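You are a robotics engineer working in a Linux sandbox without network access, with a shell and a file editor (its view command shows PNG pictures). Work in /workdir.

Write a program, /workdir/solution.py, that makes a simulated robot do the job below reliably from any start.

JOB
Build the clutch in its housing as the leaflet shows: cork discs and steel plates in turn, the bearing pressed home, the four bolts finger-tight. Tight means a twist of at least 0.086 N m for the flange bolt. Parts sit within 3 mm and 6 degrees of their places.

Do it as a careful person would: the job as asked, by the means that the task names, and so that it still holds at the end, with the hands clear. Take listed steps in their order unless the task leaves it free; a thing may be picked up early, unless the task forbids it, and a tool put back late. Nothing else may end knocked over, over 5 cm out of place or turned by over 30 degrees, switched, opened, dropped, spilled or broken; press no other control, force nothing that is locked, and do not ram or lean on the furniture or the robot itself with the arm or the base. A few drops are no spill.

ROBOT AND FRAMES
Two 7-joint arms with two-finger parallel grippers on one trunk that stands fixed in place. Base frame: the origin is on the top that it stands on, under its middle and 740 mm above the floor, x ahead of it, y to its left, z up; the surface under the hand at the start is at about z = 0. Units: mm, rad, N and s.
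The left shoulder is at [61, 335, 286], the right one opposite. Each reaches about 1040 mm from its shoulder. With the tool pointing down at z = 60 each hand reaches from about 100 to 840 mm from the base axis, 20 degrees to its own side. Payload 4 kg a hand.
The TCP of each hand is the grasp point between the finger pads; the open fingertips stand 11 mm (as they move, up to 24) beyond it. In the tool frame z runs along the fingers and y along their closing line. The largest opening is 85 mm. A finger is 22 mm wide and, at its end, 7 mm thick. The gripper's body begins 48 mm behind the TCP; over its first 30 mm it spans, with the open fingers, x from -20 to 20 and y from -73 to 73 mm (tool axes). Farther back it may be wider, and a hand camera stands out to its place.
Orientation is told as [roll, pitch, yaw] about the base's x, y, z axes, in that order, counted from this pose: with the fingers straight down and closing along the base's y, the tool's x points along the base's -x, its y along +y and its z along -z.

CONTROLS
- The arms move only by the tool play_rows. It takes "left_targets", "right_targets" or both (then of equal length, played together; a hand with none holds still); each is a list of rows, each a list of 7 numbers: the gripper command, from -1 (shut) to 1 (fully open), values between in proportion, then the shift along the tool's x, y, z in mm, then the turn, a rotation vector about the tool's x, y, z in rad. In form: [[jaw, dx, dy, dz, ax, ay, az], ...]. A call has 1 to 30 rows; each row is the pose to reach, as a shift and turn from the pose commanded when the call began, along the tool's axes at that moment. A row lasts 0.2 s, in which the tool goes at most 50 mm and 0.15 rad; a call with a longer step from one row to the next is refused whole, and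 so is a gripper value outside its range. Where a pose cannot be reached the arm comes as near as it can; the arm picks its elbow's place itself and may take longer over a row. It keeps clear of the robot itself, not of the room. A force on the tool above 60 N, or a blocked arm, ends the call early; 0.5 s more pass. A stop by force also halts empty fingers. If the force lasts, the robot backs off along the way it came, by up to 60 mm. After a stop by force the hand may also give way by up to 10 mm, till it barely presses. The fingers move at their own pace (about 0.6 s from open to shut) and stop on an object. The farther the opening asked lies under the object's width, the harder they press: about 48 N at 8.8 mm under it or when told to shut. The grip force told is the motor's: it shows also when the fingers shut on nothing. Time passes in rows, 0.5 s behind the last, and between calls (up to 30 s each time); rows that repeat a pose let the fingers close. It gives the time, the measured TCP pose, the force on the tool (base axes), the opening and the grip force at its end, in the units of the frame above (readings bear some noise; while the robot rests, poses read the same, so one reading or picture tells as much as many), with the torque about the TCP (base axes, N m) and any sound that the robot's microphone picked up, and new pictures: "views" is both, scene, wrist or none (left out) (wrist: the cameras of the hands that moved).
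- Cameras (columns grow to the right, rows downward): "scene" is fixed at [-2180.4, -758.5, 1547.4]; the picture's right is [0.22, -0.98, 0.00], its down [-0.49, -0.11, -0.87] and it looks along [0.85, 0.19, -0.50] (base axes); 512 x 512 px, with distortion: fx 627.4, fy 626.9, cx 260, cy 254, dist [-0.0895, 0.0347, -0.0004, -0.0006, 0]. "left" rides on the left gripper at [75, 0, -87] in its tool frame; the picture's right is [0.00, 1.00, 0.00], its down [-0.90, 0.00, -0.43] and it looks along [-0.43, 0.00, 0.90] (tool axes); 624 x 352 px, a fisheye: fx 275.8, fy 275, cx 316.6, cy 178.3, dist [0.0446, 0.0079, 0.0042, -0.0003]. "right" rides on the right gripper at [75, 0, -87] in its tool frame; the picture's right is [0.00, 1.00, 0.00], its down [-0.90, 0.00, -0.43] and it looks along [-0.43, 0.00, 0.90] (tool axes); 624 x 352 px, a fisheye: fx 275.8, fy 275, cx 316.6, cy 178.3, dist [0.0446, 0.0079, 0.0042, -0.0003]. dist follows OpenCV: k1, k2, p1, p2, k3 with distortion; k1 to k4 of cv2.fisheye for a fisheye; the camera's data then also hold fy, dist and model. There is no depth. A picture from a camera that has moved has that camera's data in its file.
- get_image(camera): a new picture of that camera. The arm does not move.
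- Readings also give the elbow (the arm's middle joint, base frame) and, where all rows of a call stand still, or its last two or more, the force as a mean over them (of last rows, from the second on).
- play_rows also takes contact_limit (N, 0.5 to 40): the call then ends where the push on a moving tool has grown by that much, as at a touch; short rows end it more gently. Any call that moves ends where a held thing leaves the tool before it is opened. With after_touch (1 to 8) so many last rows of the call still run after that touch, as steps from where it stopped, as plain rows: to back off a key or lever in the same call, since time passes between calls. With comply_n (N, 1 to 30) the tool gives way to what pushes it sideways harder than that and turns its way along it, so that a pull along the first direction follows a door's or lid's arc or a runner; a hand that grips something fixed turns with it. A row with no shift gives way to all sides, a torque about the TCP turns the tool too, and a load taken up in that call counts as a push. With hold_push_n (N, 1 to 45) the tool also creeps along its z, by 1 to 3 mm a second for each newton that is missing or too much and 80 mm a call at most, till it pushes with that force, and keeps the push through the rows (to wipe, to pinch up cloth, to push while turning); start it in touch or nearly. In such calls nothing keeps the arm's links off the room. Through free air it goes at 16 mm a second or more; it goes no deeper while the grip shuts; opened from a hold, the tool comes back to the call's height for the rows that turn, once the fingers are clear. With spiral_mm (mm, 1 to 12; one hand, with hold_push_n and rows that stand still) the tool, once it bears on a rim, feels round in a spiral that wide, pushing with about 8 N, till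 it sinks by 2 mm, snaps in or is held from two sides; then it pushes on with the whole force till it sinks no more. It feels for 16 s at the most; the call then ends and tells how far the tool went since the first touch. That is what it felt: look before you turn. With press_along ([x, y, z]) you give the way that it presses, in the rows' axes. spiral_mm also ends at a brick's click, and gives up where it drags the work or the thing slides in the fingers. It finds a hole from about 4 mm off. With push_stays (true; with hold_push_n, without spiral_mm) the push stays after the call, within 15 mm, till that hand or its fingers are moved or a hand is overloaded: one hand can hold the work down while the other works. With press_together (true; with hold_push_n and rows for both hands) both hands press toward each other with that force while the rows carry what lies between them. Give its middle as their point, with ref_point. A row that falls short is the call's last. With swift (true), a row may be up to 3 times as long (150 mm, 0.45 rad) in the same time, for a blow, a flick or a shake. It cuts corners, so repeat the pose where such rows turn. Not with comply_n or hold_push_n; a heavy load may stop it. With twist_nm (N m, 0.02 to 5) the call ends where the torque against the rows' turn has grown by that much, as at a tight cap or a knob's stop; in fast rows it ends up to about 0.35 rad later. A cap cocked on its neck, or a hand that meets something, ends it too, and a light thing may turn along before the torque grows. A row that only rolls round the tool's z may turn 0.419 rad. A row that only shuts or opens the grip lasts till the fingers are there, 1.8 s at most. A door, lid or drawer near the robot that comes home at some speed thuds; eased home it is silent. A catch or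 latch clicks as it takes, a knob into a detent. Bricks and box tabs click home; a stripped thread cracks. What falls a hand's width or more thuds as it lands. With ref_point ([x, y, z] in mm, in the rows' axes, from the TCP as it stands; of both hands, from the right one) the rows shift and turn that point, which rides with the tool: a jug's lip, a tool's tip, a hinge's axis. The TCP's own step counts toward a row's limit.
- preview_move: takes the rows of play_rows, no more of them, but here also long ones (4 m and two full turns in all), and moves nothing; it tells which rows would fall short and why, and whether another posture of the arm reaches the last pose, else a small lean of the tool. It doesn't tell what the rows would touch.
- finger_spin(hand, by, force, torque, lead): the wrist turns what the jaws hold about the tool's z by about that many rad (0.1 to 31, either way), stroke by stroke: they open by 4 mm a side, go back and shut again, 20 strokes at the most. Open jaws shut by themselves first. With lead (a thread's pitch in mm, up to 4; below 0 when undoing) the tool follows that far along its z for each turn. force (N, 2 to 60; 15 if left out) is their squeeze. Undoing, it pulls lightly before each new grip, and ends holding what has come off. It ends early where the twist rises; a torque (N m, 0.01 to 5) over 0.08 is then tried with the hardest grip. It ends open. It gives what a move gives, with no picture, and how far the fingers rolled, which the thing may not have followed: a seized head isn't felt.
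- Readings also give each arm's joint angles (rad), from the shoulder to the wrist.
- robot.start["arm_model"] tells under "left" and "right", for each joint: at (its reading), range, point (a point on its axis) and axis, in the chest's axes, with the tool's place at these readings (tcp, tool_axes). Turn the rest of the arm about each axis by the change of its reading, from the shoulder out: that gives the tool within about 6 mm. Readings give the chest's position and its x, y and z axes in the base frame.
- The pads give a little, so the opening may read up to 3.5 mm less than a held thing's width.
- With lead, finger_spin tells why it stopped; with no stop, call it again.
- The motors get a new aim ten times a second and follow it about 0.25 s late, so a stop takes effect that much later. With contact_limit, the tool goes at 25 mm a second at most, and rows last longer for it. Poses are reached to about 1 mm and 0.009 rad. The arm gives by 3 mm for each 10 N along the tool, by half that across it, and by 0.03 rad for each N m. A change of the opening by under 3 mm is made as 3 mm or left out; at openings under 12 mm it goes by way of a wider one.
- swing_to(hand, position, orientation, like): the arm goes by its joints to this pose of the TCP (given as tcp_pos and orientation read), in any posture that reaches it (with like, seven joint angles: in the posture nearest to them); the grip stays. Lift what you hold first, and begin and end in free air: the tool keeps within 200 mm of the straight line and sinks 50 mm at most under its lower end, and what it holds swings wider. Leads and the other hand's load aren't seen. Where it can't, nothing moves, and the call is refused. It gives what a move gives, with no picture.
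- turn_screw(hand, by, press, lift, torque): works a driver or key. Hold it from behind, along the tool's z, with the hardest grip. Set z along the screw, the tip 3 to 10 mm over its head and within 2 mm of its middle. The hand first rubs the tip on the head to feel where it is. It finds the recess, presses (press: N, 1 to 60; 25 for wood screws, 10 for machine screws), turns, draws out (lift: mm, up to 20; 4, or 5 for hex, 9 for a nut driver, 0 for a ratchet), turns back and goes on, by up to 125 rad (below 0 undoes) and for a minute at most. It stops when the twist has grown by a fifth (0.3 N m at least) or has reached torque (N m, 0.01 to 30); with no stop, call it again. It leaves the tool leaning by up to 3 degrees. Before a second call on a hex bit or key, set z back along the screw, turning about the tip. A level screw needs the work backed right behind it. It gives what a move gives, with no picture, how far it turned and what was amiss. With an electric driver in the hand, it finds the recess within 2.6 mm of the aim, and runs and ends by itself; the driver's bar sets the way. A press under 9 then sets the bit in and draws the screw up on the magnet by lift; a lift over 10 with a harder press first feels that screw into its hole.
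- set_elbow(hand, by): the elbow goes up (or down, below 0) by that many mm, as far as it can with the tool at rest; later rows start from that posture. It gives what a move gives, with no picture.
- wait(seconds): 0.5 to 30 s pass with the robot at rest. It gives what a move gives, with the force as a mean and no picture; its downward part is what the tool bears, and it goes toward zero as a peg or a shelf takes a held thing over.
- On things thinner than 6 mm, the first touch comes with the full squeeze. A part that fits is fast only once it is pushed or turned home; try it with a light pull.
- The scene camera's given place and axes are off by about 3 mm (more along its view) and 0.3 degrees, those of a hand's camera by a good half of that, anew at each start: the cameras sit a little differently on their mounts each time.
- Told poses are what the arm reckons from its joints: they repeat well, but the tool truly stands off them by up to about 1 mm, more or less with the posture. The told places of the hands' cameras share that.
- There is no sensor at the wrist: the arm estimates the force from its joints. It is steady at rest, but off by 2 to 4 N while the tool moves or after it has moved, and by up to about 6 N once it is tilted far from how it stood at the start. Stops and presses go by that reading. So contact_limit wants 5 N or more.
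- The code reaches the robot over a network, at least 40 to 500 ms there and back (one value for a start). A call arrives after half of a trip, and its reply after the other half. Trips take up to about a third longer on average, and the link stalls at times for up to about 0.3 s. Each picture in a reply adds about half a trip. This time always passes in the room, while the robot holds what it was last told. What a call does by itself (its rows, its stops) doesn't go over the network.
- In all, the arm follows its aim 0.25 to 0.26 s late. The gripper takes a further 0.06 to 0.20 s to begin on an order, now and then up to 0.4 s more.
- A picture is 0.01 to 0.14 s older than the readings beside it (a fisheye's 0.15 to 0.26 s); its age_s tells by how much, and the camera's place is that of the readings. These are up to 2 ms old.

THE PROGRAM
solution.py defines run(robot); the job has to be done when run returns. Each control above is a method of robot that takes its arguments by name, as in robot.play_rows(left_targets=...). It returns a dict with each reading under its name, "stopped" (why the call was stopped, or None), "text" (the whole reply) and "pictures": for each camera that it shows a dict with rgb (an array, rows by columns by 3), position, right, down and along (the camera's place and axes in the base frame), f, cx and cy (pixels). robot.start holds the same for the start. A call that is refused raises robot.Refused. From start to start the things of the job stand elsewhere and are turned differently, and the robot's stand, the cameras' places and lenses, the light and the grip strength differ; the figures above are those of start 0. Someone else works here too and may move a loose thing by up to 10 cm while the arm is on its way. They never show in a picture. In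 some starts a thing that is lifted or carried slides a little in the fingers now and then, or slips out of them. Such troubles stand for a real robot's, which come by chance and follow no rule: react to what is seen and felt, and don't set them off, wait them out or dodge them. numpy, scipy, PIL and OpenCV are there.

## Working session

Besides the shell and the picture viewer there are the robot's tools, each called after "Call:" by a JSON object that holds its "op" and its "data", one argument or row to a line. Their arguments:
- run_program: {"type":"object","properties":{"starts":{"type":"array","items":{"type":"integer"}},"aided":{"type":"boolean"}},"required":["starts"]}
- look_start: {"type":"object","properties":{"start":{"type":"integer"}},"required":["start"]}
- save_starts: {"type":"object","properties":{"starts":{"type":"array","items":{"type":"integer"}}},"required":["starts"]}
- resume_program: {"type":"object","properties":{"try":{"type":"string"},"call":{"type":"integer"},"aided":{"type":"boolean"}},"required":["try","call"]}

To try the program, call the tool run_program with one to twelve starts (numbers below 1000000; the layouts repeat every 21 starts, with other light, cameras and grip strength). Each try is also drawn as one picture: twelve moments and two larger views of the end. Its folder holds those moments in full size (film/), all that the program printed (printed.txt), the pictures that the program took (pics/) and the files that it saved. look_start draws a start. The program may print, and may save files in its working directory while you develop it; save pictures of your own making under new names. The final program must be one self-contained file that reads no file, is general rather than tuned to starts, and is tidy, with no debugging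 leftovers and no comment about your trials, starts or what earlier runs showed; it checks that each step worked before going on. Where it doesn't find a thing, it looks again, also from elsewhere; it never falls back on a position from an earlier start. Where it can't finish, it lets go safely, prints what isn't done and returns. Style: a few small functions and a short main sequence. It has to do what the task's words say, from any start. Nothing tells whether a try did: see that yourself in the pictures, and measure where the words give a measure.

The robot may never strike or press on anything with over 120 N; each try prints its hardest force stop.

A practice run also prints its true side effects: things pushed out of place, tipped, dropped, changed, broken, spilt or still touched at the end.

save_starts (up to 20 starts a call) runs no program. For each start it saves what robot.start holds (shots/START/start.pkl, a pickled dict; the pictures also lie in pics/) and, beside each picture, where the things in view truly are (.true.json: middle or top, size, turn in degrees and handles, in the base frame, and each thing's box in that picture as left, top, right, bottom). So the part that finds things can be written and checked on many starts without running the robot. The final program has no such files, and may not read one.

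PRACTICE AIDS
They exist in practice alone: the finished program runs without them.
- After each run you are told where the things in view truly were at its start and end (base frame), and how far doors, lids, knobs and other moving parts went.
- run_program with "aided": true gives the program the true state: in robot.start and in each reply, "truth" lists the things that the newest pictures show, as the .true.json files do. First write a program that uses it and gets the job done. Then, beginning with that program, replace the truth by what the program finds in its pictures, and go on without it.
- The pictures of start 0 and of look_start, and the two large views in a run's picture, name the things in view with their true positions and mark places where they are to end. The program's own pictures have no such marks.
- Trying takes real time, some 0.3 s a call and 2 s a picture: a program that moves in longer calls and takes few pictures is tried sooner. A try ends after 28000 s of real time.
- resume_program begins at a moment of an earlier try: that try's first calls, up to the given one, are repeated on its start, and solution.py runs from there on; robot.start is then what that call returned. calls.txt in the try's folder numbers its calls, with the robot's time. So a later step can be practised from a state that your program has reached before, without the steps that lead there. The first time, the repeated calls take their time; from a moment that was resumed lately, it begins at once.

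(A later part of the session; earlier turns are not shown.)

```bash
cd /workdir && cat src/c_view.py src/d_find.py
```

```text
# ---------------------------------------------------------------- pictures

MOUNT = shift(75, 0, -87.3) @ turn(y=-radians(25.5)) @ turn(z=pi / 2)
PAD_EDGES = np.vstack([edge for s in (1, -1) for edge in (
    line((11, s * 49.4, -25), (11, s * 49.4, -1), 8), line((11, s * 44.2, -25), (11, s * 44.2, 7), 8),
    line((11, s * 44.5, -25.8), (11, s * 48.2, -25.8), 4), line((11, s * 42.8, 8.1), (11, s * 44.2, 8.1), 3),
    line((-11, s * 42.8, -13), (-11, s * 42.8, 8), 8), line((-7, s * 42.55, 11.3), (7, s * 42.55, 11.3), 6))])
# Blocks that make a finger: half its width, its thickness, and from where to where behind its tip.
FINGER = ((11, 7, 0, 38), (7.5, 13, 5, 38), (15, 19, 38, 46), (19, 34, 46, 95))
# How high things of a colour stand; its shades, as logarithms of red / green, blue / green and green against the bench's.
COLOURS = {'bench': (-1, (0, 0, -0.3)), 'steel': (18, (0.15, -0.13, 0.35)), 'black': (17, (0.13, -0.08, -0.7)),
           'cork': (15, (0.36, -0.3, 0)), 'wood': (12, (0.36, -0.5, 0.3)), 'gold': (20, (0.36, -0.76, 0)),
           'green': (25, (-0.24, -0.42, -0.4)), 'red': (21, (0.9, -0.15, -0.5)),
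           'blue': (10, (-0.08, 0.17, -0.3), (0.09, 0.05, 0.5))}
DISC = cv2.getStructuringElement(cv2.MORPH_ELLIPSE, (11, 11))


def tip(opening):
    """How far the fingertips stand beyond the TCP."""
    return np.sqrt(57.0 ** 2 - (opening / 2 - 5.6) ** 2) - 32.6


def finger_distance(points, opening):
    """About how far points in the tool's frame lie outside the fingers."""
    x, y, behind = np.abs(points[..., 0]), np.abs(points[..., 1]) - opening / 2, tip(opening) - points[..., 2]
    return np.min([np.max([x - half, y - thick, -y, start - behind], 0) for half, thick, start, _ in FINGER], 0)


class View:
    """A hand camera's picture, with where the camera and the fingers were."""

    def __init__(self, picture, tool, opening, mount, bench):
        self.picture, self.tool, self.opening, self.mount, self.bench = picture, tool, opening, mount, bench
        self.pose = tool @ mount
        self.eye = self.pose[:3, 3]
        self.focal = np.array([picture['f'], picture['fy']])
        self.centre = np.array([picture['cx'], picture['cy']])
        self.bend = np.r_[np.array(picture['dist'])[::-1], 1]
        self.rgb = cv2.GaussianBlur(np.asarray(picture['rgb'], np.float32), (0, 0), 0.6)
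        self.size = np.array(self.rgb.shape[1::-1])
        self.masks, self.contrasts = {}, {}

    def from_tool(self):
        """The same view in the tool's frame."""
        return View(self.picture, np.eye(4), self.opening, self.mount, self.bench)

    def project(self, points):
        p = (points - self.eye) @ self.pose[:3, :3]
        r = np.hypot(p[..., 0], p[..., 1]) + 1e-9
        angle = np.arctan2(r, p[..., 2])
        return self.centre + self.focal * p[..., :2] * (angle * np.polyval(self.bend, angle ** 2) / r)[..., None]

    def nearest(self, pixels):
        """The rows and columns nearest to the pixels; the picture's border for those outside it."""
        whole = np.clip(np.rint(pixels), 0, self.size - 1).astype(int)
        return whole[..., 1], whole[..., 0]

    def read(self, image, points):
        return image[self.nearest(self.project(points))]

    @cached_property
    def blind(self):
        """The pixels that show the fingers or lie at the picture's border."""
        blind = np.array(norm(lattice(*map(np.arange, self.size)) - self.centre, axis=-1).T > 300, np.uint8, order='C')
        blind[:3] = blind[-25:] = blind[:, :3] = blind[:, -3:] = 1
        for (half, thick, start, end), side in product(FINGER, (-1, 1)):
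            inner = self.opening / 2
            corners = block((-half, side * inner, tip(self.opening) - start),
                            (half, side * (inner + thick), tip(self.opening) - end), 10)
            pixels = np.rint(self.project(moved(self.tool, corners))).astype(np.int32)
            cv2.fillConvexPoly(blind, cv2.convexHull(pixels), 1)
        return cv2.dilate(blind, np.ones((5, 5))) > 0

    @cached_property
    def colours(self):
        """For each pixel, the number of its colour; -1 where the view is blind."""
        red, green, blue = cv2.split(np.log((self.rgb + 8) / (self.bench + 8)).astype(np.float32))
        misses = [np.min([(red - green - r) ** 2 + (blue - green - b) ** 2 + (0.12 * (green - g)) ** 2
                          for r, b, g in shades], 0) for _, *shades in COLOURS.values()]
        return np.where(self.blind, -1, np.argmin(misses, 0)).astype(np.int8)

    def mask(self, kind):
        """The pixels that show the colour of a kind of part, with small holes filled."""
        if kind not in self.masks:
            same = np.isin(self.colours, [list(COLOURS).index(colour) for colour in kind.colours])
            self.masks[kind] = cv2.morphologyEx(same.astype(np.float32), cv2.MORPH_CLOSE, DISC)
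        return self.masks[kind]

    def contrast(self, kind):
        """For eight directions, how much the picture changes at every pixel; or the mask, for a part told by outline."""
        key = kind if kind and kind.sides else None
        if key not in self.contrasts:
            soft = cv2.GaussianBlur(60 * self.mask(key) if key else self.rgb, (0, 0), 1.3 if key else 0.8)
            dx, dy = (np.atleast_3d(cv2.Sobel(soft, -1, *order)) / 3 for order in ((1, 0), (0, 1)))
            change = np.array([norm(dx * cos(a) + dy * sin(a), axis=-1) for a in around(16)[:8]], np.float32)
            self.contrasts[key] = np.sqrt(np.minimum(change, 70))
        return self.contrasts[key]

    def silhouette(self, thing):
        """The pixels that the thing covers."""
        image = np.zeros(self.rgb.shape[:2], np.uint8)
        for _, radius, bottom, top, *at in thing.kind.tubes:
            rims = np.vstack([arc(radius, z, at=at)[:, :3] for z in (bottom, top)])
            pixels = np.rint(8 * self.project(moved(thing.pose, rims))).astype(np.int32)
            cv2.fillConvexPoly(image, cv2.convexHull(pixels), 1, shift=3)
        return image

    def sees(self, points, things=()):
        """Which of the points are in the picture and hidden by neither the fingers nor the things."""
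        pixels = self.project(points)
        clear = (np.abs(pixels - self.size / 2) < self.size / 2 - 4).all(-1) & (norm(pixels - self.centre, axis=-1) < 300)
        ray = unit(self.eye - points)[:, None]
        for thing in things:
            steps = np.r_[1:8:0.7, 8:70:1.8][:, None]
            clear[clear] = thing.distance(points[clear, None] + steps * ray[clear]).min(1) > -0.35
        steps = np.minimum(np.r_[70:140:2.0][:, None], norm(points - self.eye, axis=1)[:, None, None] - 1.5)
        return clear & (finger_distance(moved(inv(self.tool), self.eye - steps * ray), self.opening).min(1) > 0.4)

    def edges_of(self, thing, others=()):
        """The thing's edges that the view shows."""
        edges = placed(thing.pose, thing.kind.outline(moved(inv(thing.pose), self.eye)))
        if thing.kind.sides:
            behind = edges[:, None, :3] + np.r_[1:28:0.7][:, None] * unit(edges[:, :3] - self.eye)[:, None]
            edges = edges[thing.distance(behind).min(1) > -0.35]
        return edges[self.sees(edges[:, :3], {thing, *others})]

    def across(self, edges):
        """The edge points' pixels, and the directions across the edges there."""
        pixels = self.project(edges[:, :3])
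        along = unit(self.project(edges[:, :3] + 0.05 * edges[:, 3:]) - pixels)
        return pixels, along[:, ::-1] * (-1, 1)

    def match(self, edges, offsets, kind=None):
        """For each offset of the edges, how well they then lie on the picture's."""
        normal = self.across(edges)[1]
        direction = np.rint(np.arctan2(normal[:, 1], normal[:, 0]) * 8 / pi).astype(int) % 8
        strength = self.contrast(kind)[(direction, *self.nearest(self.project(edges[:, :3] + offsets[:, None])))]
        return strength.sum(1) / max(len(edges), 15)

    def find_edges(self, edges, reach):
        """For each edge point, how many pixels off the picture's edge lies, and how strong that is."""
        pixels, normal = self.across(edges)
        steps = np.arange(-reach - 1.5, reach + 1.51, 0.5)
        at = (pixels[:, None] + steps[:, None] * normal[:, None]).T[::-1]
        profile = np.array([ndimage.map_coordinates(self.rgb[..., k], at, order=1, mode='nearest') for k in range(3)]).T
        slope = norm(profile[:, 4:] - profile[:, :-4], axis=-1)
        before, here, after, steps = slope[:, :-2], slope[:, 1:-1], slope[:, 2:], steps[3:-3]
        peaks = np.where((here >= before) & (here >= after), np.sqrt(here) * np.exp(-0.5 * (steps / reach) ** 2), 0)
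        best = np.arange(len(edges)), peaks.argmax(1)
        between = (after - before)[best] / (2 * (2 * here - before - after)[best] + 1e-6)
        return steps[best[1]] + 0.5 * np.clip(between, -1, 1), np.where(peaks[best] > 0, here[best], 0)

    def pull(self, edges, reach, about):
        """Rows (Jacobian | offset | weight) for the step about a point that lays the edges on the picture's."""
        points = edges[:, :3]
        pixels, normal = self.across(edges)
        offset, strength = self.find_edges(edges, reach)
        slope = np.stack([((self.project(points + d) - pixels) * normal).sum(1) for d in np.eye(3) * 0.01], 1) * 100
        return np.c_[slope, np.cross(points - about, slope), offset, np.clip(strength / 20 - 0.3, 0, 1) ** 2]


def robust_step(rows, reach, off, give):
    """The step that best meets the pulls, while off + step stays within about give."""
    slopes, offset, weight = rows[:, :6], rows[:, 6], rows[:, 7]
    step, stiffness = np.zeros(6), np.array(give, float) ** -2
    for _ in range(5):
        trusted = slopes.T * weight / (1 + ((offset - slopes @ step) / (0.3 * reach)) ** 2)
        step = np.linalg.solve(trusted @ slopes + np.diag(stiffness), trusted @ offset - off * stiffness)
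    return step


def fit_together(things, views, others, give, reaches=(4, 3, 2, 1.5, 1.5)):
    """The motion that lays the things' edges on the views', and the share of them that then lie there."""
    step, about = np.zeros(6), things[0].middle
    for reach in (*reaches, None):
        there = [Thing(thing.kind, motion(step, about) @ thing.pose) for thing in things]
        edges = [np.vstack([view.edges_of(thing, [*there, *others]) for thing in there]) for view in views]
        if reach:
            rows = np.vstack([view.pull(seen, reach, about + step[:3]) for view, seen in zip(views, edges)])
            step = step + robust_step(rows, reach, step, give)
    offset, strength = np.hstack([view.find_edges(seen, 1.5) for view, seen in zip(views, edges)])
    return motion(step, about), ((np.abs(offset) < 0.9) & (strength > 9)).sum() / max(len(offset), 15)


def fit(thing, views, others, give, reaches=(4, 3, 2, 1.5, 1.5)):
    change, score = fit_together([thing], views, others, give, reaches)
    return Thing(thing.kind, change @ thing.pose, score)


def calibrated(pictures):
    """Where a camera truly sits on its hand, told from the open fingers; and the bench's colour in it."""
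    pixels = np.array([picture['rgb'] for picture in pictures], np.float32)
    red, green, blue = np.moveaxis(pixels, -1, 0)
    bench = np.median(pixels[(blue > 1.1 * red) & (blue > 0.95 * green) & (blue > 50)], 0)
    view = View({**pictures[0], 'rgb': 255 * (np.median(pixels, 0) / 255) ** 0.6}, np.eye(4), 85, MOUNT, bench)
    offsets = block((-5, -5, -5), (5, 5, 5), 0.5)
    step = np.r_[offsets[view.match(PAD_EDGES, offsets).argmax()], 0, 0, 0]
    for reach in (2, 1.5, 1.5, 1.5):
        rows = view.pull(placed(motion(step, 0 * UP), PAD_EDGES), reach, step[:3])
        step = step + robust_step(rows, reach, step, (10, 10, 10, 0.004, 0.004, 0.004))
    return inv(motion(step, 0 * UP)) @ MOUNT, bench


# ---------------------------------------------------------------- finding and measuring

CELL = 2.0
FIXED = 1e-3
RAILS = 12
TILTS = [np.eye(4)] + [turn(0.16 * cos(a), 0.16 * sin(a)) for a in around(6)]


def shown(view, points, *colours):
    """Which of the points show one of the colours."""
    return np.isin(view.read(view.colours, points), [list(COLOURS).index(colour) for colour in colours])


def spots(kind, views, cells, levels):
    """The points over the cells where the views show the kind's colour in its shape: (match, point), best first."""
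    inner, outer, _ = kind.face
    steps = CELL * np.arange(-(outer // CELL) - 5, outer // CELL + 6)
    r = norm(lattice(steps, steps), axis=-1)
    face, rim = (r >= inner) & (r <= outer), (abs(r - outer - 7) <= 2) | (abs(r - inner + 9) <= 3)

    def match(view, z):
        colours = view.read(view.colours, cells + z * UP)
        same = colours == list(COLOURS).index(kind.colour)
        alike = view.read(view.mask(kind), cells + z * UP) > 0 if kind.small else same
        return (cv2.filter2D(same.astype(np.float32), -1, face / face.sum())
                - cv2.filter2D((alike | (colours < 0)).astype(np.float32), -1, rim / rim.sum())).clip(0)

    matches = np.array([np.sort([match(view, z) for view in views], 0)[-2:].mean(0) for z in levels])
    best, points = matches.max(0), cells + np.array(levels)[matches.argmax(0)][..., None] * UP
    found = []
    peaks = (best > 0.08) & (best == ndimage.maximum_filter(best, 7))
    for value, point in sorted(zip(best[peaks], points[peaks]), key=lambda spot: -spot[0]):
        if all(gap(point, other) > min(1.6 * kind.radius, 40) for _, other in found):
            found.append((value, point))
    return found


def orientations(kind):
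    """The ways in which a loose part may be turned."""
    if kind.sides:
        return [leaning(a, by) for by in radians(range(0, 91 if kind is SPRING else 181, 15))
                for a in around(int(20 * sin(by)) + 1)]
    yaws = around(96)[:96 // kind.folds] if kind.folds > 2 else [0]
    return [tilt @ turn(z=yaw) for yaw in yaws for tilt in (TILTS[:1] if kind is HOUSING else TILTS)]


def likeness(thing, views, others=()):
    """How well the part's colour in the views covers its face, or agrees with its silhouette."""
    kind = thing.kind
    if kind.sides:
        both = either = 0
        for view in views:
            inside = view.silhouette(thing)
            near = (cv2.dilate(inside, DISC) > 0) & ~view.blind
            both += np.minimum(inside, view.mask(kind))[near].sum()
            either += np.maximum(inside, view.mask(kind))[near].sum()
        return both / max(either, 100)
    inner, outer, z = kind.face
    points = moved(thing.pose, np.vstack([arc(r, z)[:, :3] for r in np.linspace(inner + 1, outer - 1, 3)]))
    hits = np.hstack([shown(view, points[view.sees(points, [thing, *others])], *kind.colours) for view in views])
    return hits.sum() / max(len(hits), 15)


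def merit(thing, views, others):
    return thing.score + (5 if thing.kind.sides else 1) * likeness(thing, views, others)


def at_rest(thing, views, others):
    """The thing, set to the nearest lean and level at which such a part lies, and fitted there."""
    kind, pose = thing.kind, thing.pose
    toward = np.arctan2(pose[1, 2], pose[0, 2])
    rest = radians(min(kind.leans, key=lambda degrees: abs(radians(degrees) - lean(pose))))
    axes = leaning(toward, rest) @ inv(leaning(toward, lean(pose))) @ shift(*-pose[:3, 3]) @ pose
    bottom = thing.middle[2] - moved(kind.resting(axes, 0 * UP), (0, 0, kind.height / 2))[2]
    level = 0 if bottom < 4.5 else RAILS if abs(bottom - RAILS) < 2.5 and kind in (CORK, STEEL) else bottom
    guess = Thing(kind, kind.resting(axes, (*thing.middle[:2], level)))
    return fit(guess, views, others, (3, 3, 2 if level == bottom else 0.05, FIXED, FIXED, 0.2), (2, 1.5, 1.5))


def best_guesses(kind, poses, offsets, views):
    """The part in each of the poses, shifted by the offset at which it best matches the views; the best first."""
    guesses = []
    for pose in poses:
        matches = sum(view.match(view.edges_of(Thing(kind, pose)), offsets, kind) for view in views)
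        guesses.append(Thing(kind, shift(*offsets[matches.argmax()]) @ pose, matches.max()))
    return sorted(guesses, key=lambda guess: -guess.score)


def measure(kind, point, views, others):
    """The part whose coloured face lies near the point, fitted to the views."""
    offsets = lattice(*[np.arange(-2.4, 2.5, 1.2)] * 2, np.arange(-6, 6.1, 1.5)).reshape(-1, 3)
    poses = [shift(*point) @ axes @ shift(z=-kind.face[2]) for axes in orientations(kind)]
    guesses = best_guesses(kind, poses, offsets, views)[:5]
    reaches = (2, 1.5, 1.5) if kind.small else (4, 3, 2, 1.5, 1.5)
    free = [fit(guess, views, others, (3, 3, 3, 0.1, 0.1, 0.1), reaches) for guess in guesses]
    rested = [at_rest(thing, views, others) for thing in (free + guesses if kind.small else free)]
    thing = max(free + rested, key=lambda thing: merit(thing, views, others) + (thing in rested) * (0.3 if kind.small else 0.12))
    if kind.small:
        toward = np.arctan2(thing.pose[1, 2], thing.pose[0, 2])
        thing.pose = shift(*thing.pose[:3, 3]) @ leaning(toward, lean(thing.pose))
    if kind is WASHER:
        thing.pose = thing.pose @ turn(z=board_bearing(thing, views) - pi / 2)
    return thing


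def in_fingers(load, view):
    """A large held part, fitted to a view in the tool's frame: where it is thought to be, unless it has plainly slid."""
    edges, guesses = view.edges_of(load), []
    offsets = lattice(np.arange(-6, 6.1), [0], np.arange(-3, 8.1)).reshape(-1, 3)
    for pitch, yaw in product(np.linspace(-0.3, 0.3, 11), np.linspace(-0.09, 0.09, 5)):
        change = motion(np.array([0, 0, 0, 0, pitch, yaw]), (tip(view.opening) - 3) * UP)
        matches = view.match(placed(change, edges), offsets)
        guesses.append((matches.max(), Thing(load.kind, shift(*offsets[matches.argmax()]) @ change @ load.pose)))
    stayed, slid = (fit(guess, [view], [], (2, 2, 2, 0.08, 0.08, 0.08)) for guess in (load, max(guesses, key=first)[1]))
    return slid if slid.score > stayed.score + 0.08 else stayed


def has_slid(load, view):
    """Whether a view in the tool's frame shows a small held part plainly elsewhere than it is thought to be."""
    steps = np.arange(-8, 8.1, 0.5)
    matches = view.match(view.edges_of(load), steps[:, None] * (1, 0, 0), load.kind)
    return matches.max() > 1.12 * matches[abs(steps) <= 1.5].max()


def over_seat(home, rise, views, others):
    """The part as it lies at its seat or up to so far above it; None if it is not there."""
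    offsets = lattice([-1.5, 0, 1.5], [-1.5, 0, 1.5], np.arange(3, rise + 4, 1.5)).reshape(-1, 3)
    guesses = best_guesses(home.kind, [home.pose @ tilt for tilt in TILTS], offsets, views)[:3]
    seated = fit(home, views, others, (0.5, 0.5, 2, 0.02, 0.02, 0.04), (3, 2, 1.5, 1.5))
    hanging = [fit(guess, views, others, (2, 2, 2, 0.08, 0.08, 0.08), (3, 2, 1.5, 1.5)) for guess in guesses]
    best = max([seated, *hanging], key=lambda thing: merit(thing, views, others) + 0.05 * (thing is seated))
    return best if convincing(best, views, others) else None


def board_bearing(washer, views):
    """Which way the board under the washer runs: the pads are clear of its battens only along it."""
    angles = around(48)
    wood = sum(shown(view, moved(washer.pose, arc(31, -8, angles)[:, :3]), 'wood', 'cork', 'gold') for view in views)
    return np.angle(wood @ np.exp(2j * angles)) / 2


def convincing(thing, views, others):
    return thing.score > 0.4 and likeness(thing, views, others) > (0.65 if thing.kind.sides else 0.45)


def clutter(views, thing=None):
    """A function that tells up to what height other things may stand at points, by the colours there."""
    images = []
    for view in views:
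        heights = np.array([colour[0] for colour in COLOURS.values()] + [26], np.float32)[view.colours]
        for point in thing.body if thing else ():
            radius = 2.8 * view.focal[0] / norm(point - view.eye)
            cv2.circle(heights, np.rint(view.project(point)).astype(int).tolist(), round(radius), -1, -1)
        images.append(cv2.dilate(cv2.erode(heights, np.ones((4, 4))), np.ones((6, 6))))
    return lambda points: np.min([view.read(image, points) for view, image in zip(views, images)], 0)


def bench_and_leaflet(views, cells):
    """The cells where loose parts may lie; the frame of the leaflet's foot, and half its width."""
    bare = np.any([shown(view, cells, 'bench') for view in views], 0).astype(np.uint8)
    _, labels, stats, _ = cv2.connectedComponentsWithStats(cv2.morphologyEx(bare, cv2.MORPH_OPEN, np.ones((9, 9))))
    left, top, width, height, _ = stats[1 + stats[1:, 4].argmax()]
    bench = np.zeros(bare.shape, bool)
    bench[top + 5:top + height - 5, left + 5:left + width - 5] = True
    covered = (bench & (bare == 0) & (cells[..., 0] > 400)).astype(np.uint8)
    covered = cv2.morphologyEx(covered, cv2.MORPH_OPEN, np.ones((62, 62)))
    if not covered.any():
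        raise Trouble('the leaflet was not found')
    corners = cv2.boxPoints(cv2.minAreaRect(cells[covered > 0][:, :2].astype(np.float32)))
    right, left = sorted(sorted(corners, key=lambda corner: corner[0])[:2], key=lambda corner: corner[1])
    foot = shift(*(left + right) / 2) @ turn(z=np.arctan2(right[0] - left[0], left[1] - right[1]))
    half = norm(left - right) / 2
    local = moved(inv(foot), cells)
    return bench & ((local[..., 0] < -3) | (np.abs(local[..., 1]) > half + 3)), foot, half
```

```bash
cd /workdir && cat src/e_arm.py src/f_bench.py
```

```text
# ---------------------------------------------------------------- the arms

SHOULDER = np.array([60.0, 330.0, 285.8])
UPPER_ARM, FOREARM, WRIST = 420.8, 314.3, 309.5
JOINT_LIMITS = np.array([2.95, 2.1, 2.95, 2.47, 2.95, 1.97, 2.85])
OPEN = 85.0


def balls(points, radius):
    return np.c_[points, np.full(len(points), radius)]


def lowest(shape):
    return (shape[:, 2] - shape[:, 3]).min()


def strain(joints):
    """A cost that grows toward the joints' stops and as the arm stretches."""
    return 0.5 * ((joints / JOINT_LIMITS) ** 6).sum() + max(0, 1 - joints[3])


@cache
def hand_balls(opening):
    """Balls (x, y, z, radius) in the tool's frame that fill the fingers, the gripper and its camera."""
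    end, knuckles = tip(opening), 62 + opening / 8
    fingers = [balls(block((-half, side * opening / 2, end - start), (half, side * (opening / 2 + thick), end - stop),
                           4.5 if stop < 40 else 12), 0.5 if stop < 40 else 3)
               for (half, thick, start, stop), side in product(FINGER, (-1, 1))]
    return np.vstack([*fingers, balls(block((-20, -knuckles, -95), (20, knuckles, -55), 18), 4),
                      balls(block((-45, -25, -125), (95, 25, -80), 18), 9),
                      balls(block((0, 0, -WRIST), (0, 0, -120), 30)[::4], 48)])


class Arm:
    """One arm with its gripper and camera."""

    def __init__(self, robot, side):
        self.robot, self.side, self.reply = robot, side, robot.start
        self.sign = 1 if side == 'left' else -1
        self.mirror = np.diag([1.0, self.sign, 1.0, 1.0])
        self.rest = shift(60, self.sign * 660, 330) @ tool_axes(-self.sign * pi / 2)
        self.middle = self.posture(shift(380, self.sign * 330, 330) @ tool_axes(pi))
        self.asked = OPEN
        self.optics = None   # the camera's true mount, and the bench's colour in it
        self.load = None     # the thing in the fingers, in the tool's frame
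        self.heard = ''

    def reading(self, name):
        return np.array(self.reply[f'{self.side}_{name}'], float)

    @property
    def pose(self):
        roll, pitch, yaw = self.reading('orientation')
        return shift(*self.reading('tcp_pos')) @ turn(z=yaw) @ turn(y=pitch) @ turn(x=roll) @ DOWN

    @property
    def joints(self):
        return self.reading('joint angles')

    @property
    def opening(self):
        return float(self.reading('grip_width'))

    @property
    def resting(self):
        return gap(self.pose[:3, 3], self.rest[:3, 3]) < 20

    def links(self, joints):
        """The frames of the elbow, the wrist and the tool at these joint angles."""
        elbow = shift(*SHOULDER) @ turn(z=-joints[0]) @ turn(y=joints[1]) @ turn(z=joints[2]) @ shift(z=UPPER_ARM)
        wrist = elbow @ turn(y=joints[3]) @ shift(z=FOREARM)
        tool = wrist @ turn(z=joints[4]) @ turn(y=joints[5]) @ turn(z=joints[6] - pi) @ shift(z=WRIST)
        return self.mirror @ np.array([elbow, wrist, tool]) @ self.mirror

    def posture(self, tool, like=None):
        """Joint angles for a tool pose, the elbow up, or near to given angles; None if out of reach."""
        tool = self.mirror @ tool @ self.mirror
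        wrist = tool[:3, 3] - WRIST * tool[:3, 2] - SHOULDER
        bend = np.arccos(np.clip((wrist @ wrist - UPPER_ARM ** 2 - FOREARM ** 2) / (2 * UPPER_ARM * FOREARM), -1, 1))
        rise = np.arccos(unit(wrist)[2]) - np.arctan2(FOREARM * sin(bend), UPPER_ARM + FOREARM * cos(bend))
        bearing = np.arctan2(wrist[1], wrist[0])
        hand = turn(y=-rise - bend) @ turn(z=-bearing) @ tool @ turn(z=pi)
        angles = np.array([-bearing, rise, 0, bend, np.arctan2(hand[1, 2], hand[0, 2]),
                           np.arccos(min(hand[2, 2], 1)), np.arctan2(hand[2, 1], -hand[2, 0])])
        flipped = np.r_[angles[:4], wrapped(angles[4] + pi), -angles[5], wrapped(angles[6] + pi)]
        options = [q for q in (angles, flipped) if (abs(q) < JOINT_LIMITS).all() and min(bend, angles[5]) > 0.3
                   and (like is None or abs(q - like).max() < 1.2)]
        return min(options, key=lambda q: abs(q[4]), default=None)

    def shape(self, tool, joints=None, opening=None):
        """Balls that fill the hand at this pose, what it holds, and the forearm at these joint angles."""
        parts = [hand_balls(round(self.opening if opening is None else opening))]
        if self.load:
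            parts.append(balls(self.load.body[::3], 1.5))
        shape = np.vstack(parts)
        shape[:, :3] = moved(tool, shape[:, :3])
        return shape if joints is None else np.vstack([shape, self.forearm(joints)])

    def forearm(self, joints):
        return balls(np.linspace(*self.links(joints)[:2, :3, 3], 7), 55)

    def raised(self, tool, height):
        """The tool pose, lifted until no part of the hand or its load is under that height."""
        return shift(z=max(0, height - lowest(self.shape(tool)))) @ tool

    def call(self, control, **arguments):
        """Runs a control; tells whether nothing stopped it."""
        self.reply = control(**arguments)
        self.heard += ''.join(row for row in self.reply['text'].splitlines() if 'heard' in row)
        return not self.reply['stopped']

    def play(self, poses, **options):
        """Plays tool poses that are given in the tool's own frame."""
        jaw = float(np.clip(2 * self.asked / OPEN - 1, -1, 1))
        rows = [[jaw, *pose[:3, 3].tolist(), *rotvec(pose).tolist()] for pose in poses]
        return self.call(self.robot.play_rows, **{f'{self.side}_targets': rows}, **options)

    def move(self, target, pace=45.0, **options):
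        """Goes straight to the target by pace mm a row; tells whether nothing stopped it."""
        start = self.pose
        step = step_between(start, target)
        if norm(step[:3]) < 0.2 and norm(step[3:]) < 0.004:
            return True
        poses = straight(start, target, max(pace, norm(step[:3]) / 28), 0.13)
        return self.play([inv(start) @ pose for pose in poses + poses[-1:]], **options)

    def reach(self, target, pace=45.0, within=2.5):
        """Goes straight to the target, and corrects until the readings say that it is there."""
        for _ in range(4):
            if not self.move(target, pace):
                raise Trouble(f"the {self.side} arm was stopped: {self.reply['stopped']}")
            miss = step_between(self.pose, target)
            miss = max(norm(miss[:3]), 50 * norm(miss[3:]))
            if miss < within:
                return
        if miss > 2.5:
            raise Trouble(f'the {self.side} arm fell short')

    def swing(self, joints, target=None, splits=3):
        """Goes by the joints, in halves where the whole way bends too far."""
        target = self.links(joints)[2] if target is None else target
        angles = Rotation.from_matrix((target @ DOWN)[:3, :3]).as_euler('xyz')
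        try:
            if not self.call(self.robot.swing_to, hand=self.side, position=target[:3, 3].tolist(),
                             orientation=angles.tolist(), like=joints.tolist()):
                raise Trouble(f"the {self.side} arm was stopped: {self.reply['stopped']}")
        except self.robot.Refused as refusal:
            if not splits:
                raise Trouble(f'the {self.side} arm found no way: {refusal}')
            self.swing((self.joints + joints) / 2, None, splits - 1)
            self.swing(joints, target, splits - 1)

    def grip(self, opening):
        opening = min(opening, OPEN)
        if opening != self.asked:
            self.asked = opening
            self.play([np.eye(4)] * 2)

    def picture(self):
        return self.robot.get_image(camera=self.side)['pictures'][self.side]

    def look(self):
        return View(self.picture(), self.pose, self.opening, *self.optics)


# ---------------------------------------------------------------- the bench

CELLS = lattice(np.arange(-120, 820, CELL), np.arange(-1020, 860, CELL), [0])[:, :, 0]
# The lines along which the cameras sweep the bench, as (x, z): at first, and where that did not do.
SWEEPS = ([(300, 370)], [(210, 300), (430, 310)])
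# How a close look is taken, by preference: the tool's pitch and the camera's distance.
LOOKS = ((-0.25, 180), (-0.25, 220), (-0.75, 190), (0.15, 190), (-1.1, 200), (0.5, 200))
HEADROOM = 76   # over the housing and whatever lies on the bench


class Bench:
    """What is known of the bench, and how the arms move and look about over it."""

    def __init__(self, robot):
        self.arms = [Arm(robot, 'left'), Arm(robot, 'right')]
        self.leaflet, self.leaflet_half = shift(500), 1000
        self.housing, self.built, self.loose = None, [], {}
        self.views, self.leads, self.put_aside, self.top = [], {}, [], None
        self.chance = np.random.default_rng(0)

    @property
    def things(self):
        """The housing, what is built into it, and the large loose parts whose places are known."""
        return [thing for thing in (self.housing, *self.built, *self.loose.values()) if thing]

    def room(self, points, arm):
        """How far the points are from the bench, the wall, the leaflet and the robot's columns."""
        x, y, z = points.T
        behind, aside, _ = moved(inv(self.leaflet), points).T
        leaflet = np.max([0.485 * z - 0.875 * behind, abs(aside) - self.leaflet_half, z - 295], 0) - 8
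        ahead = x - np.clip(x, 35, SHOULDER[0])
        own = np.maximum(np.hypot(ahead, y - arm.sign * SHOULDER[1]) - 54, z - 340)
        other = np.hypot(ahead, y + arm.sign * SHOULDER[1]) - 58
        foot = np.maximum(np.hypot(x, y) - 55, z - 100)
        bracket = np.max([abs(x) - 79, abs(y) - 32, abs(z - 102) - 24], 0)
        return np.min([z + 0.6, 780 - x, leaflet, own, other, foot, bracket, np.hypot(x + 0.19 * z, y) - 36], 0)

    def is_clear(self, shape, arm, things):
        low = shape[shape[:, 2] - shape[:, 3] < 115]
        return (self.room(shape[:, :3], arm) > shape[:, 3]).all() and not any(thing.meets(low) for thing in things)

    def can_be(self, arm, tool, like=None, opening=None):
        """Whether the arm reaches this pose, clear of everything."""
        joints = arm.posture(tool, like)
        return joints is not None and self.is_clear(arm.shape(tool, joints, opening), arm, self.things)

    def can_swing(self, arm, start, end):
        shapes = (arm.shape(arm.links(joints)[2], joints) for joints in np.linspace(start, end, 14)[1:-1])
        return all(lowest(shape) > 112 and self.is_clear(shape, arm, []) for shape in shapes)

    def over(self, arm, tool):
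        """The pose over this one from which the arm swings clear to its middle posture, or None."""
        goal = arm.posture(tool)
        for height in (130, 210, 310) if goal is not None else ():
            above = arm.raised(tool, height)
            joints = arm.posture(above, goal)
            if joints is not None and self.can_swing(arm, arm.middle, joints):
                return above, joints
        return None

    def travel(self, arm, target, within=2.5):
        """Takes the tool up, across and down to the target, the other arm being out of the way."""
        for other in self.arms:
            if other is not arm and not other.resting:
                self.cross(other, other.rest)
        self.cross(arm, target)
        arm.reach(target, within=within)

    def cross(self, arm, target):
        """Takes the tool over the target: straight if that is near and clear, else by the joints."""
        for height in (HEADROOM, 130):
            start, end = arm.raised(arm.pose, height), arm.raised(target, height)
            if all(self.can_be(arm, pose, arm.joints) for pose in straight(start, end, 20, 0.2)):
                arm.reach(start)
                return arm.reach(end)
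        leaving, arriving = self.over(arm, arm.pose), self.over(arm, target)
        if not arriving:
            raise Trouble(f'the {arm.side} arm has no clear way')
        arm.move(leaving[0] if leaving else arm.raised(arm.pose, 210))
        if not self.can_swing(arm, arm.joints, arriving[1]):
            arm.swing(arm.middle)
        arm.swing(arriving[1], arriving[0])

    def effort(self, arm, joints):
        """A cost of getting the arm to these joint angles, with a little chance so that tries differ."""
        return strain(joints) + 0.2 * abs(joints - arm.joints).max() + 0.3 * arm.resting + 0.1 * self.chance.random()

    def survey(self, sweep):
        """Looks over the whole bench with both cameras."""
        self.views, self.leads = [], {}
        for arm in self.arms:
            arm.grip(OPEN)
            axes, shots = tool_axes(arm.sign * pi / 2, -0.2), []
            for (x, z), y in product(sweep, np.linspace(-70, 680, 6) if arm.sign > 0 else np.linspace(-30, -780, 6)):
                tool = shift(*(x, y, z) - (axes @ MOUNT)[:3, 3]) @ axes
                if self.can_be(arm, tool):
                    self.travel(arm, tool)
                    shots.append((arm.picture(), arm.pose))
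            arm.optics = arm.optics or calibrated([picture for picture, _ in shots])
            self.views += [View(picture, tool, OPEN, *arm.optics) for picture, tool in shots]
        if self.top is None:
            self.top, self.leaflet, self.leaflet_half = bench_and_leaflet(self.views, CELLS)
            self.top &= self.room(CELLS.reshape(-1, 3) + 30 * UP, self.arms[0]).reshape(self.top.shape) > 0

    def can_see(self, arm, tool, point):
        sight = np.linspace(point + 10 * UP, (tool @ MOUNT)[:3, 3], 16)
        return (self.room(sight, arm).min() > 5 and lowest(arm.shape(tool)) > HEADROOM
                and self.can_be(arm, tool) and self.over(arm, tool))

    def look_at(self, point, sides=(120, 0, 120)):
        """Close views of the point from places well apart, each about so far to one side of it."""
        point, options, views = np.r_[point[:2], max(point[2], 14)], [], []
        for arm in self.arms:
            arm.grip(OPEN)
            for (rank, (pitch, distance)), yaw, side in product(enumerate(LOOKS), around(16), (-120, -60, 0, 60, 120)):
                axes = tool_axes(yaw, pitch)
                tool = shift(*point - moved(axes @ MOUNT, (side, -35, distance))) @ axes
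                joints = arm.posture(tool)
                if joints is not None:
                    options.append((0.4 * rank, gap((tool @ MOUNT)[:3, 3], point), arm, tool, joints))
        for side in sides:
            options.sort(key=lambda option: option[0] + abs(option[1] - side) / 80 + self.effort(option[2], option[4]))
            for _, _, arm, tool, _ in options:
                if all(gap((tool @ MOUNT)[:3, 3], view.eye) > 100 for view in views) and self.can_see(arm, tool, point):
                    self.travel(arm, tool)
                    views.append(arm.look())
                    break
        return views

    def locate_housing(self):
        for _, point in spots(HOUSING, self.views, CELLS, [8]):
            if self.on_top(point):
                housing = measure(HOUSING, point, [view for view in self.views if gap(view.eye, point) < 260], [])
                views = self.look_at(housing.middle)
                housing = fit(housing, views, [], (3, 3, 0.3, FIXED, FIXED, 0.05))
                if convincing(housing, views, []):
                    return housing
        raise Trouble('the housing was not found')

    def on_top(self, point):
        row, column = np.clip(np.rint((point - CELLS[0, 0])[:2] / CELL), 0, np.array(self.top.shape) - 1).astype(int)
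        return self.top[row, column]

    def likely_places(self, kind):
        """Where the last survey shows something like this kind of part."""
        if kind not in self.leads:
            points = [point for _, point in spots(kind, self.views, CELLS, [kind.face[2] + 4, kind.face[2] + 12])]
            self.leads[kind] = [point for point in points if self.on_top(point) and all(
                thing.kind is kind or gap(point, thing.middle) > min(thing.kind.radius, 70) for thing in self.things)][:6]
        return self.leads[kind]

    def recognise(self, kind, point, views, reach=130):
        """The loose part of this kind that the views show near the point, or None."""
        others = [thing for thing in self.things if thing is not self.loose.get(kind)]
        steps = np.arange(-reach - kind.radius, reach + kind.radius, CELL)
        cells = lattice(point[0] + steps, point[1] + steps, [0])[:, :, 0]
        found = spots(kind, views, cells, kind.face[2] + np.arange(-4, 21, 4)) if len(views) > 1 else []
        for _, spot in sorted(found[:4], key=lambda found: gap(found[1], point) / 200 - found[0]):
            if gap(spot, point) < reach and self.on_top(spot) and all(gap(spot, thing.middle) > 45 for thing in others):
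                thing = measure(kind, spot, views, others)
                if convincing(thing, views, others):
                    return thing
        return None

    def find(self, kind):
        """A loose part of this kind, measured from near by; and the views that show it."""
        for sweep in (*SWEEPS, None):
            leads = self.likely_places(kind)
            while leads:
                point = leads.pop(0)
                views = self.look_at(point)
                thing = self.recognise(kind, point, views)
                if thing and gap(thing.middle, point) > 35:
                    views = self.look_at(thing.middle)
                    thing = self.recognise(kind, thing.middle, views)
                if thing:
                    leads.insert(0, thing.middle)
                    if kind in (CENTRE, PLATE):
                        self.loose[kind] = thing
                    return thing, views
            if sweep:
                self.survey(sweep)
        raise Trouble(f'the {kind.name} was not found')

    def free_spots(self, radius):
        """Bare places on the bench with room round them, those that both arms reach well first."""
        taken = sum(view.read(view.colours, CELLS) > 0 for view in self.views) > 1
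        room = CELL * cv2.distanceTransform((self.top & ~taken).astype(np.uint8), cv2.DIST_L2, 5)
        for point, size in self.put_aside:
            room = np.minimum(room, gap(CELLS, point) - size)
        bases = np.array([gap(CELLS, SHOULDER * (1, arm.sign, 1)) for arm in self.arms])
        cost = ((280 - bases.min(0)).clip(0) + 0.3 * (bases.max(0) - 650).clip(0) + (bases.min(0) - 520).clip(0)
                + 3 * (radius + 60 - room).clip(0) + 1e4 * (room < radius + 25))
        found = []
        while len(found) < 6 and cost.min() < 1e4:
            found.append(CELLS.reshape(-1, 3)[cost.argmin()])
            cost[gap(CELLS, found[-1]) < 150] = 1e4
        return found
```

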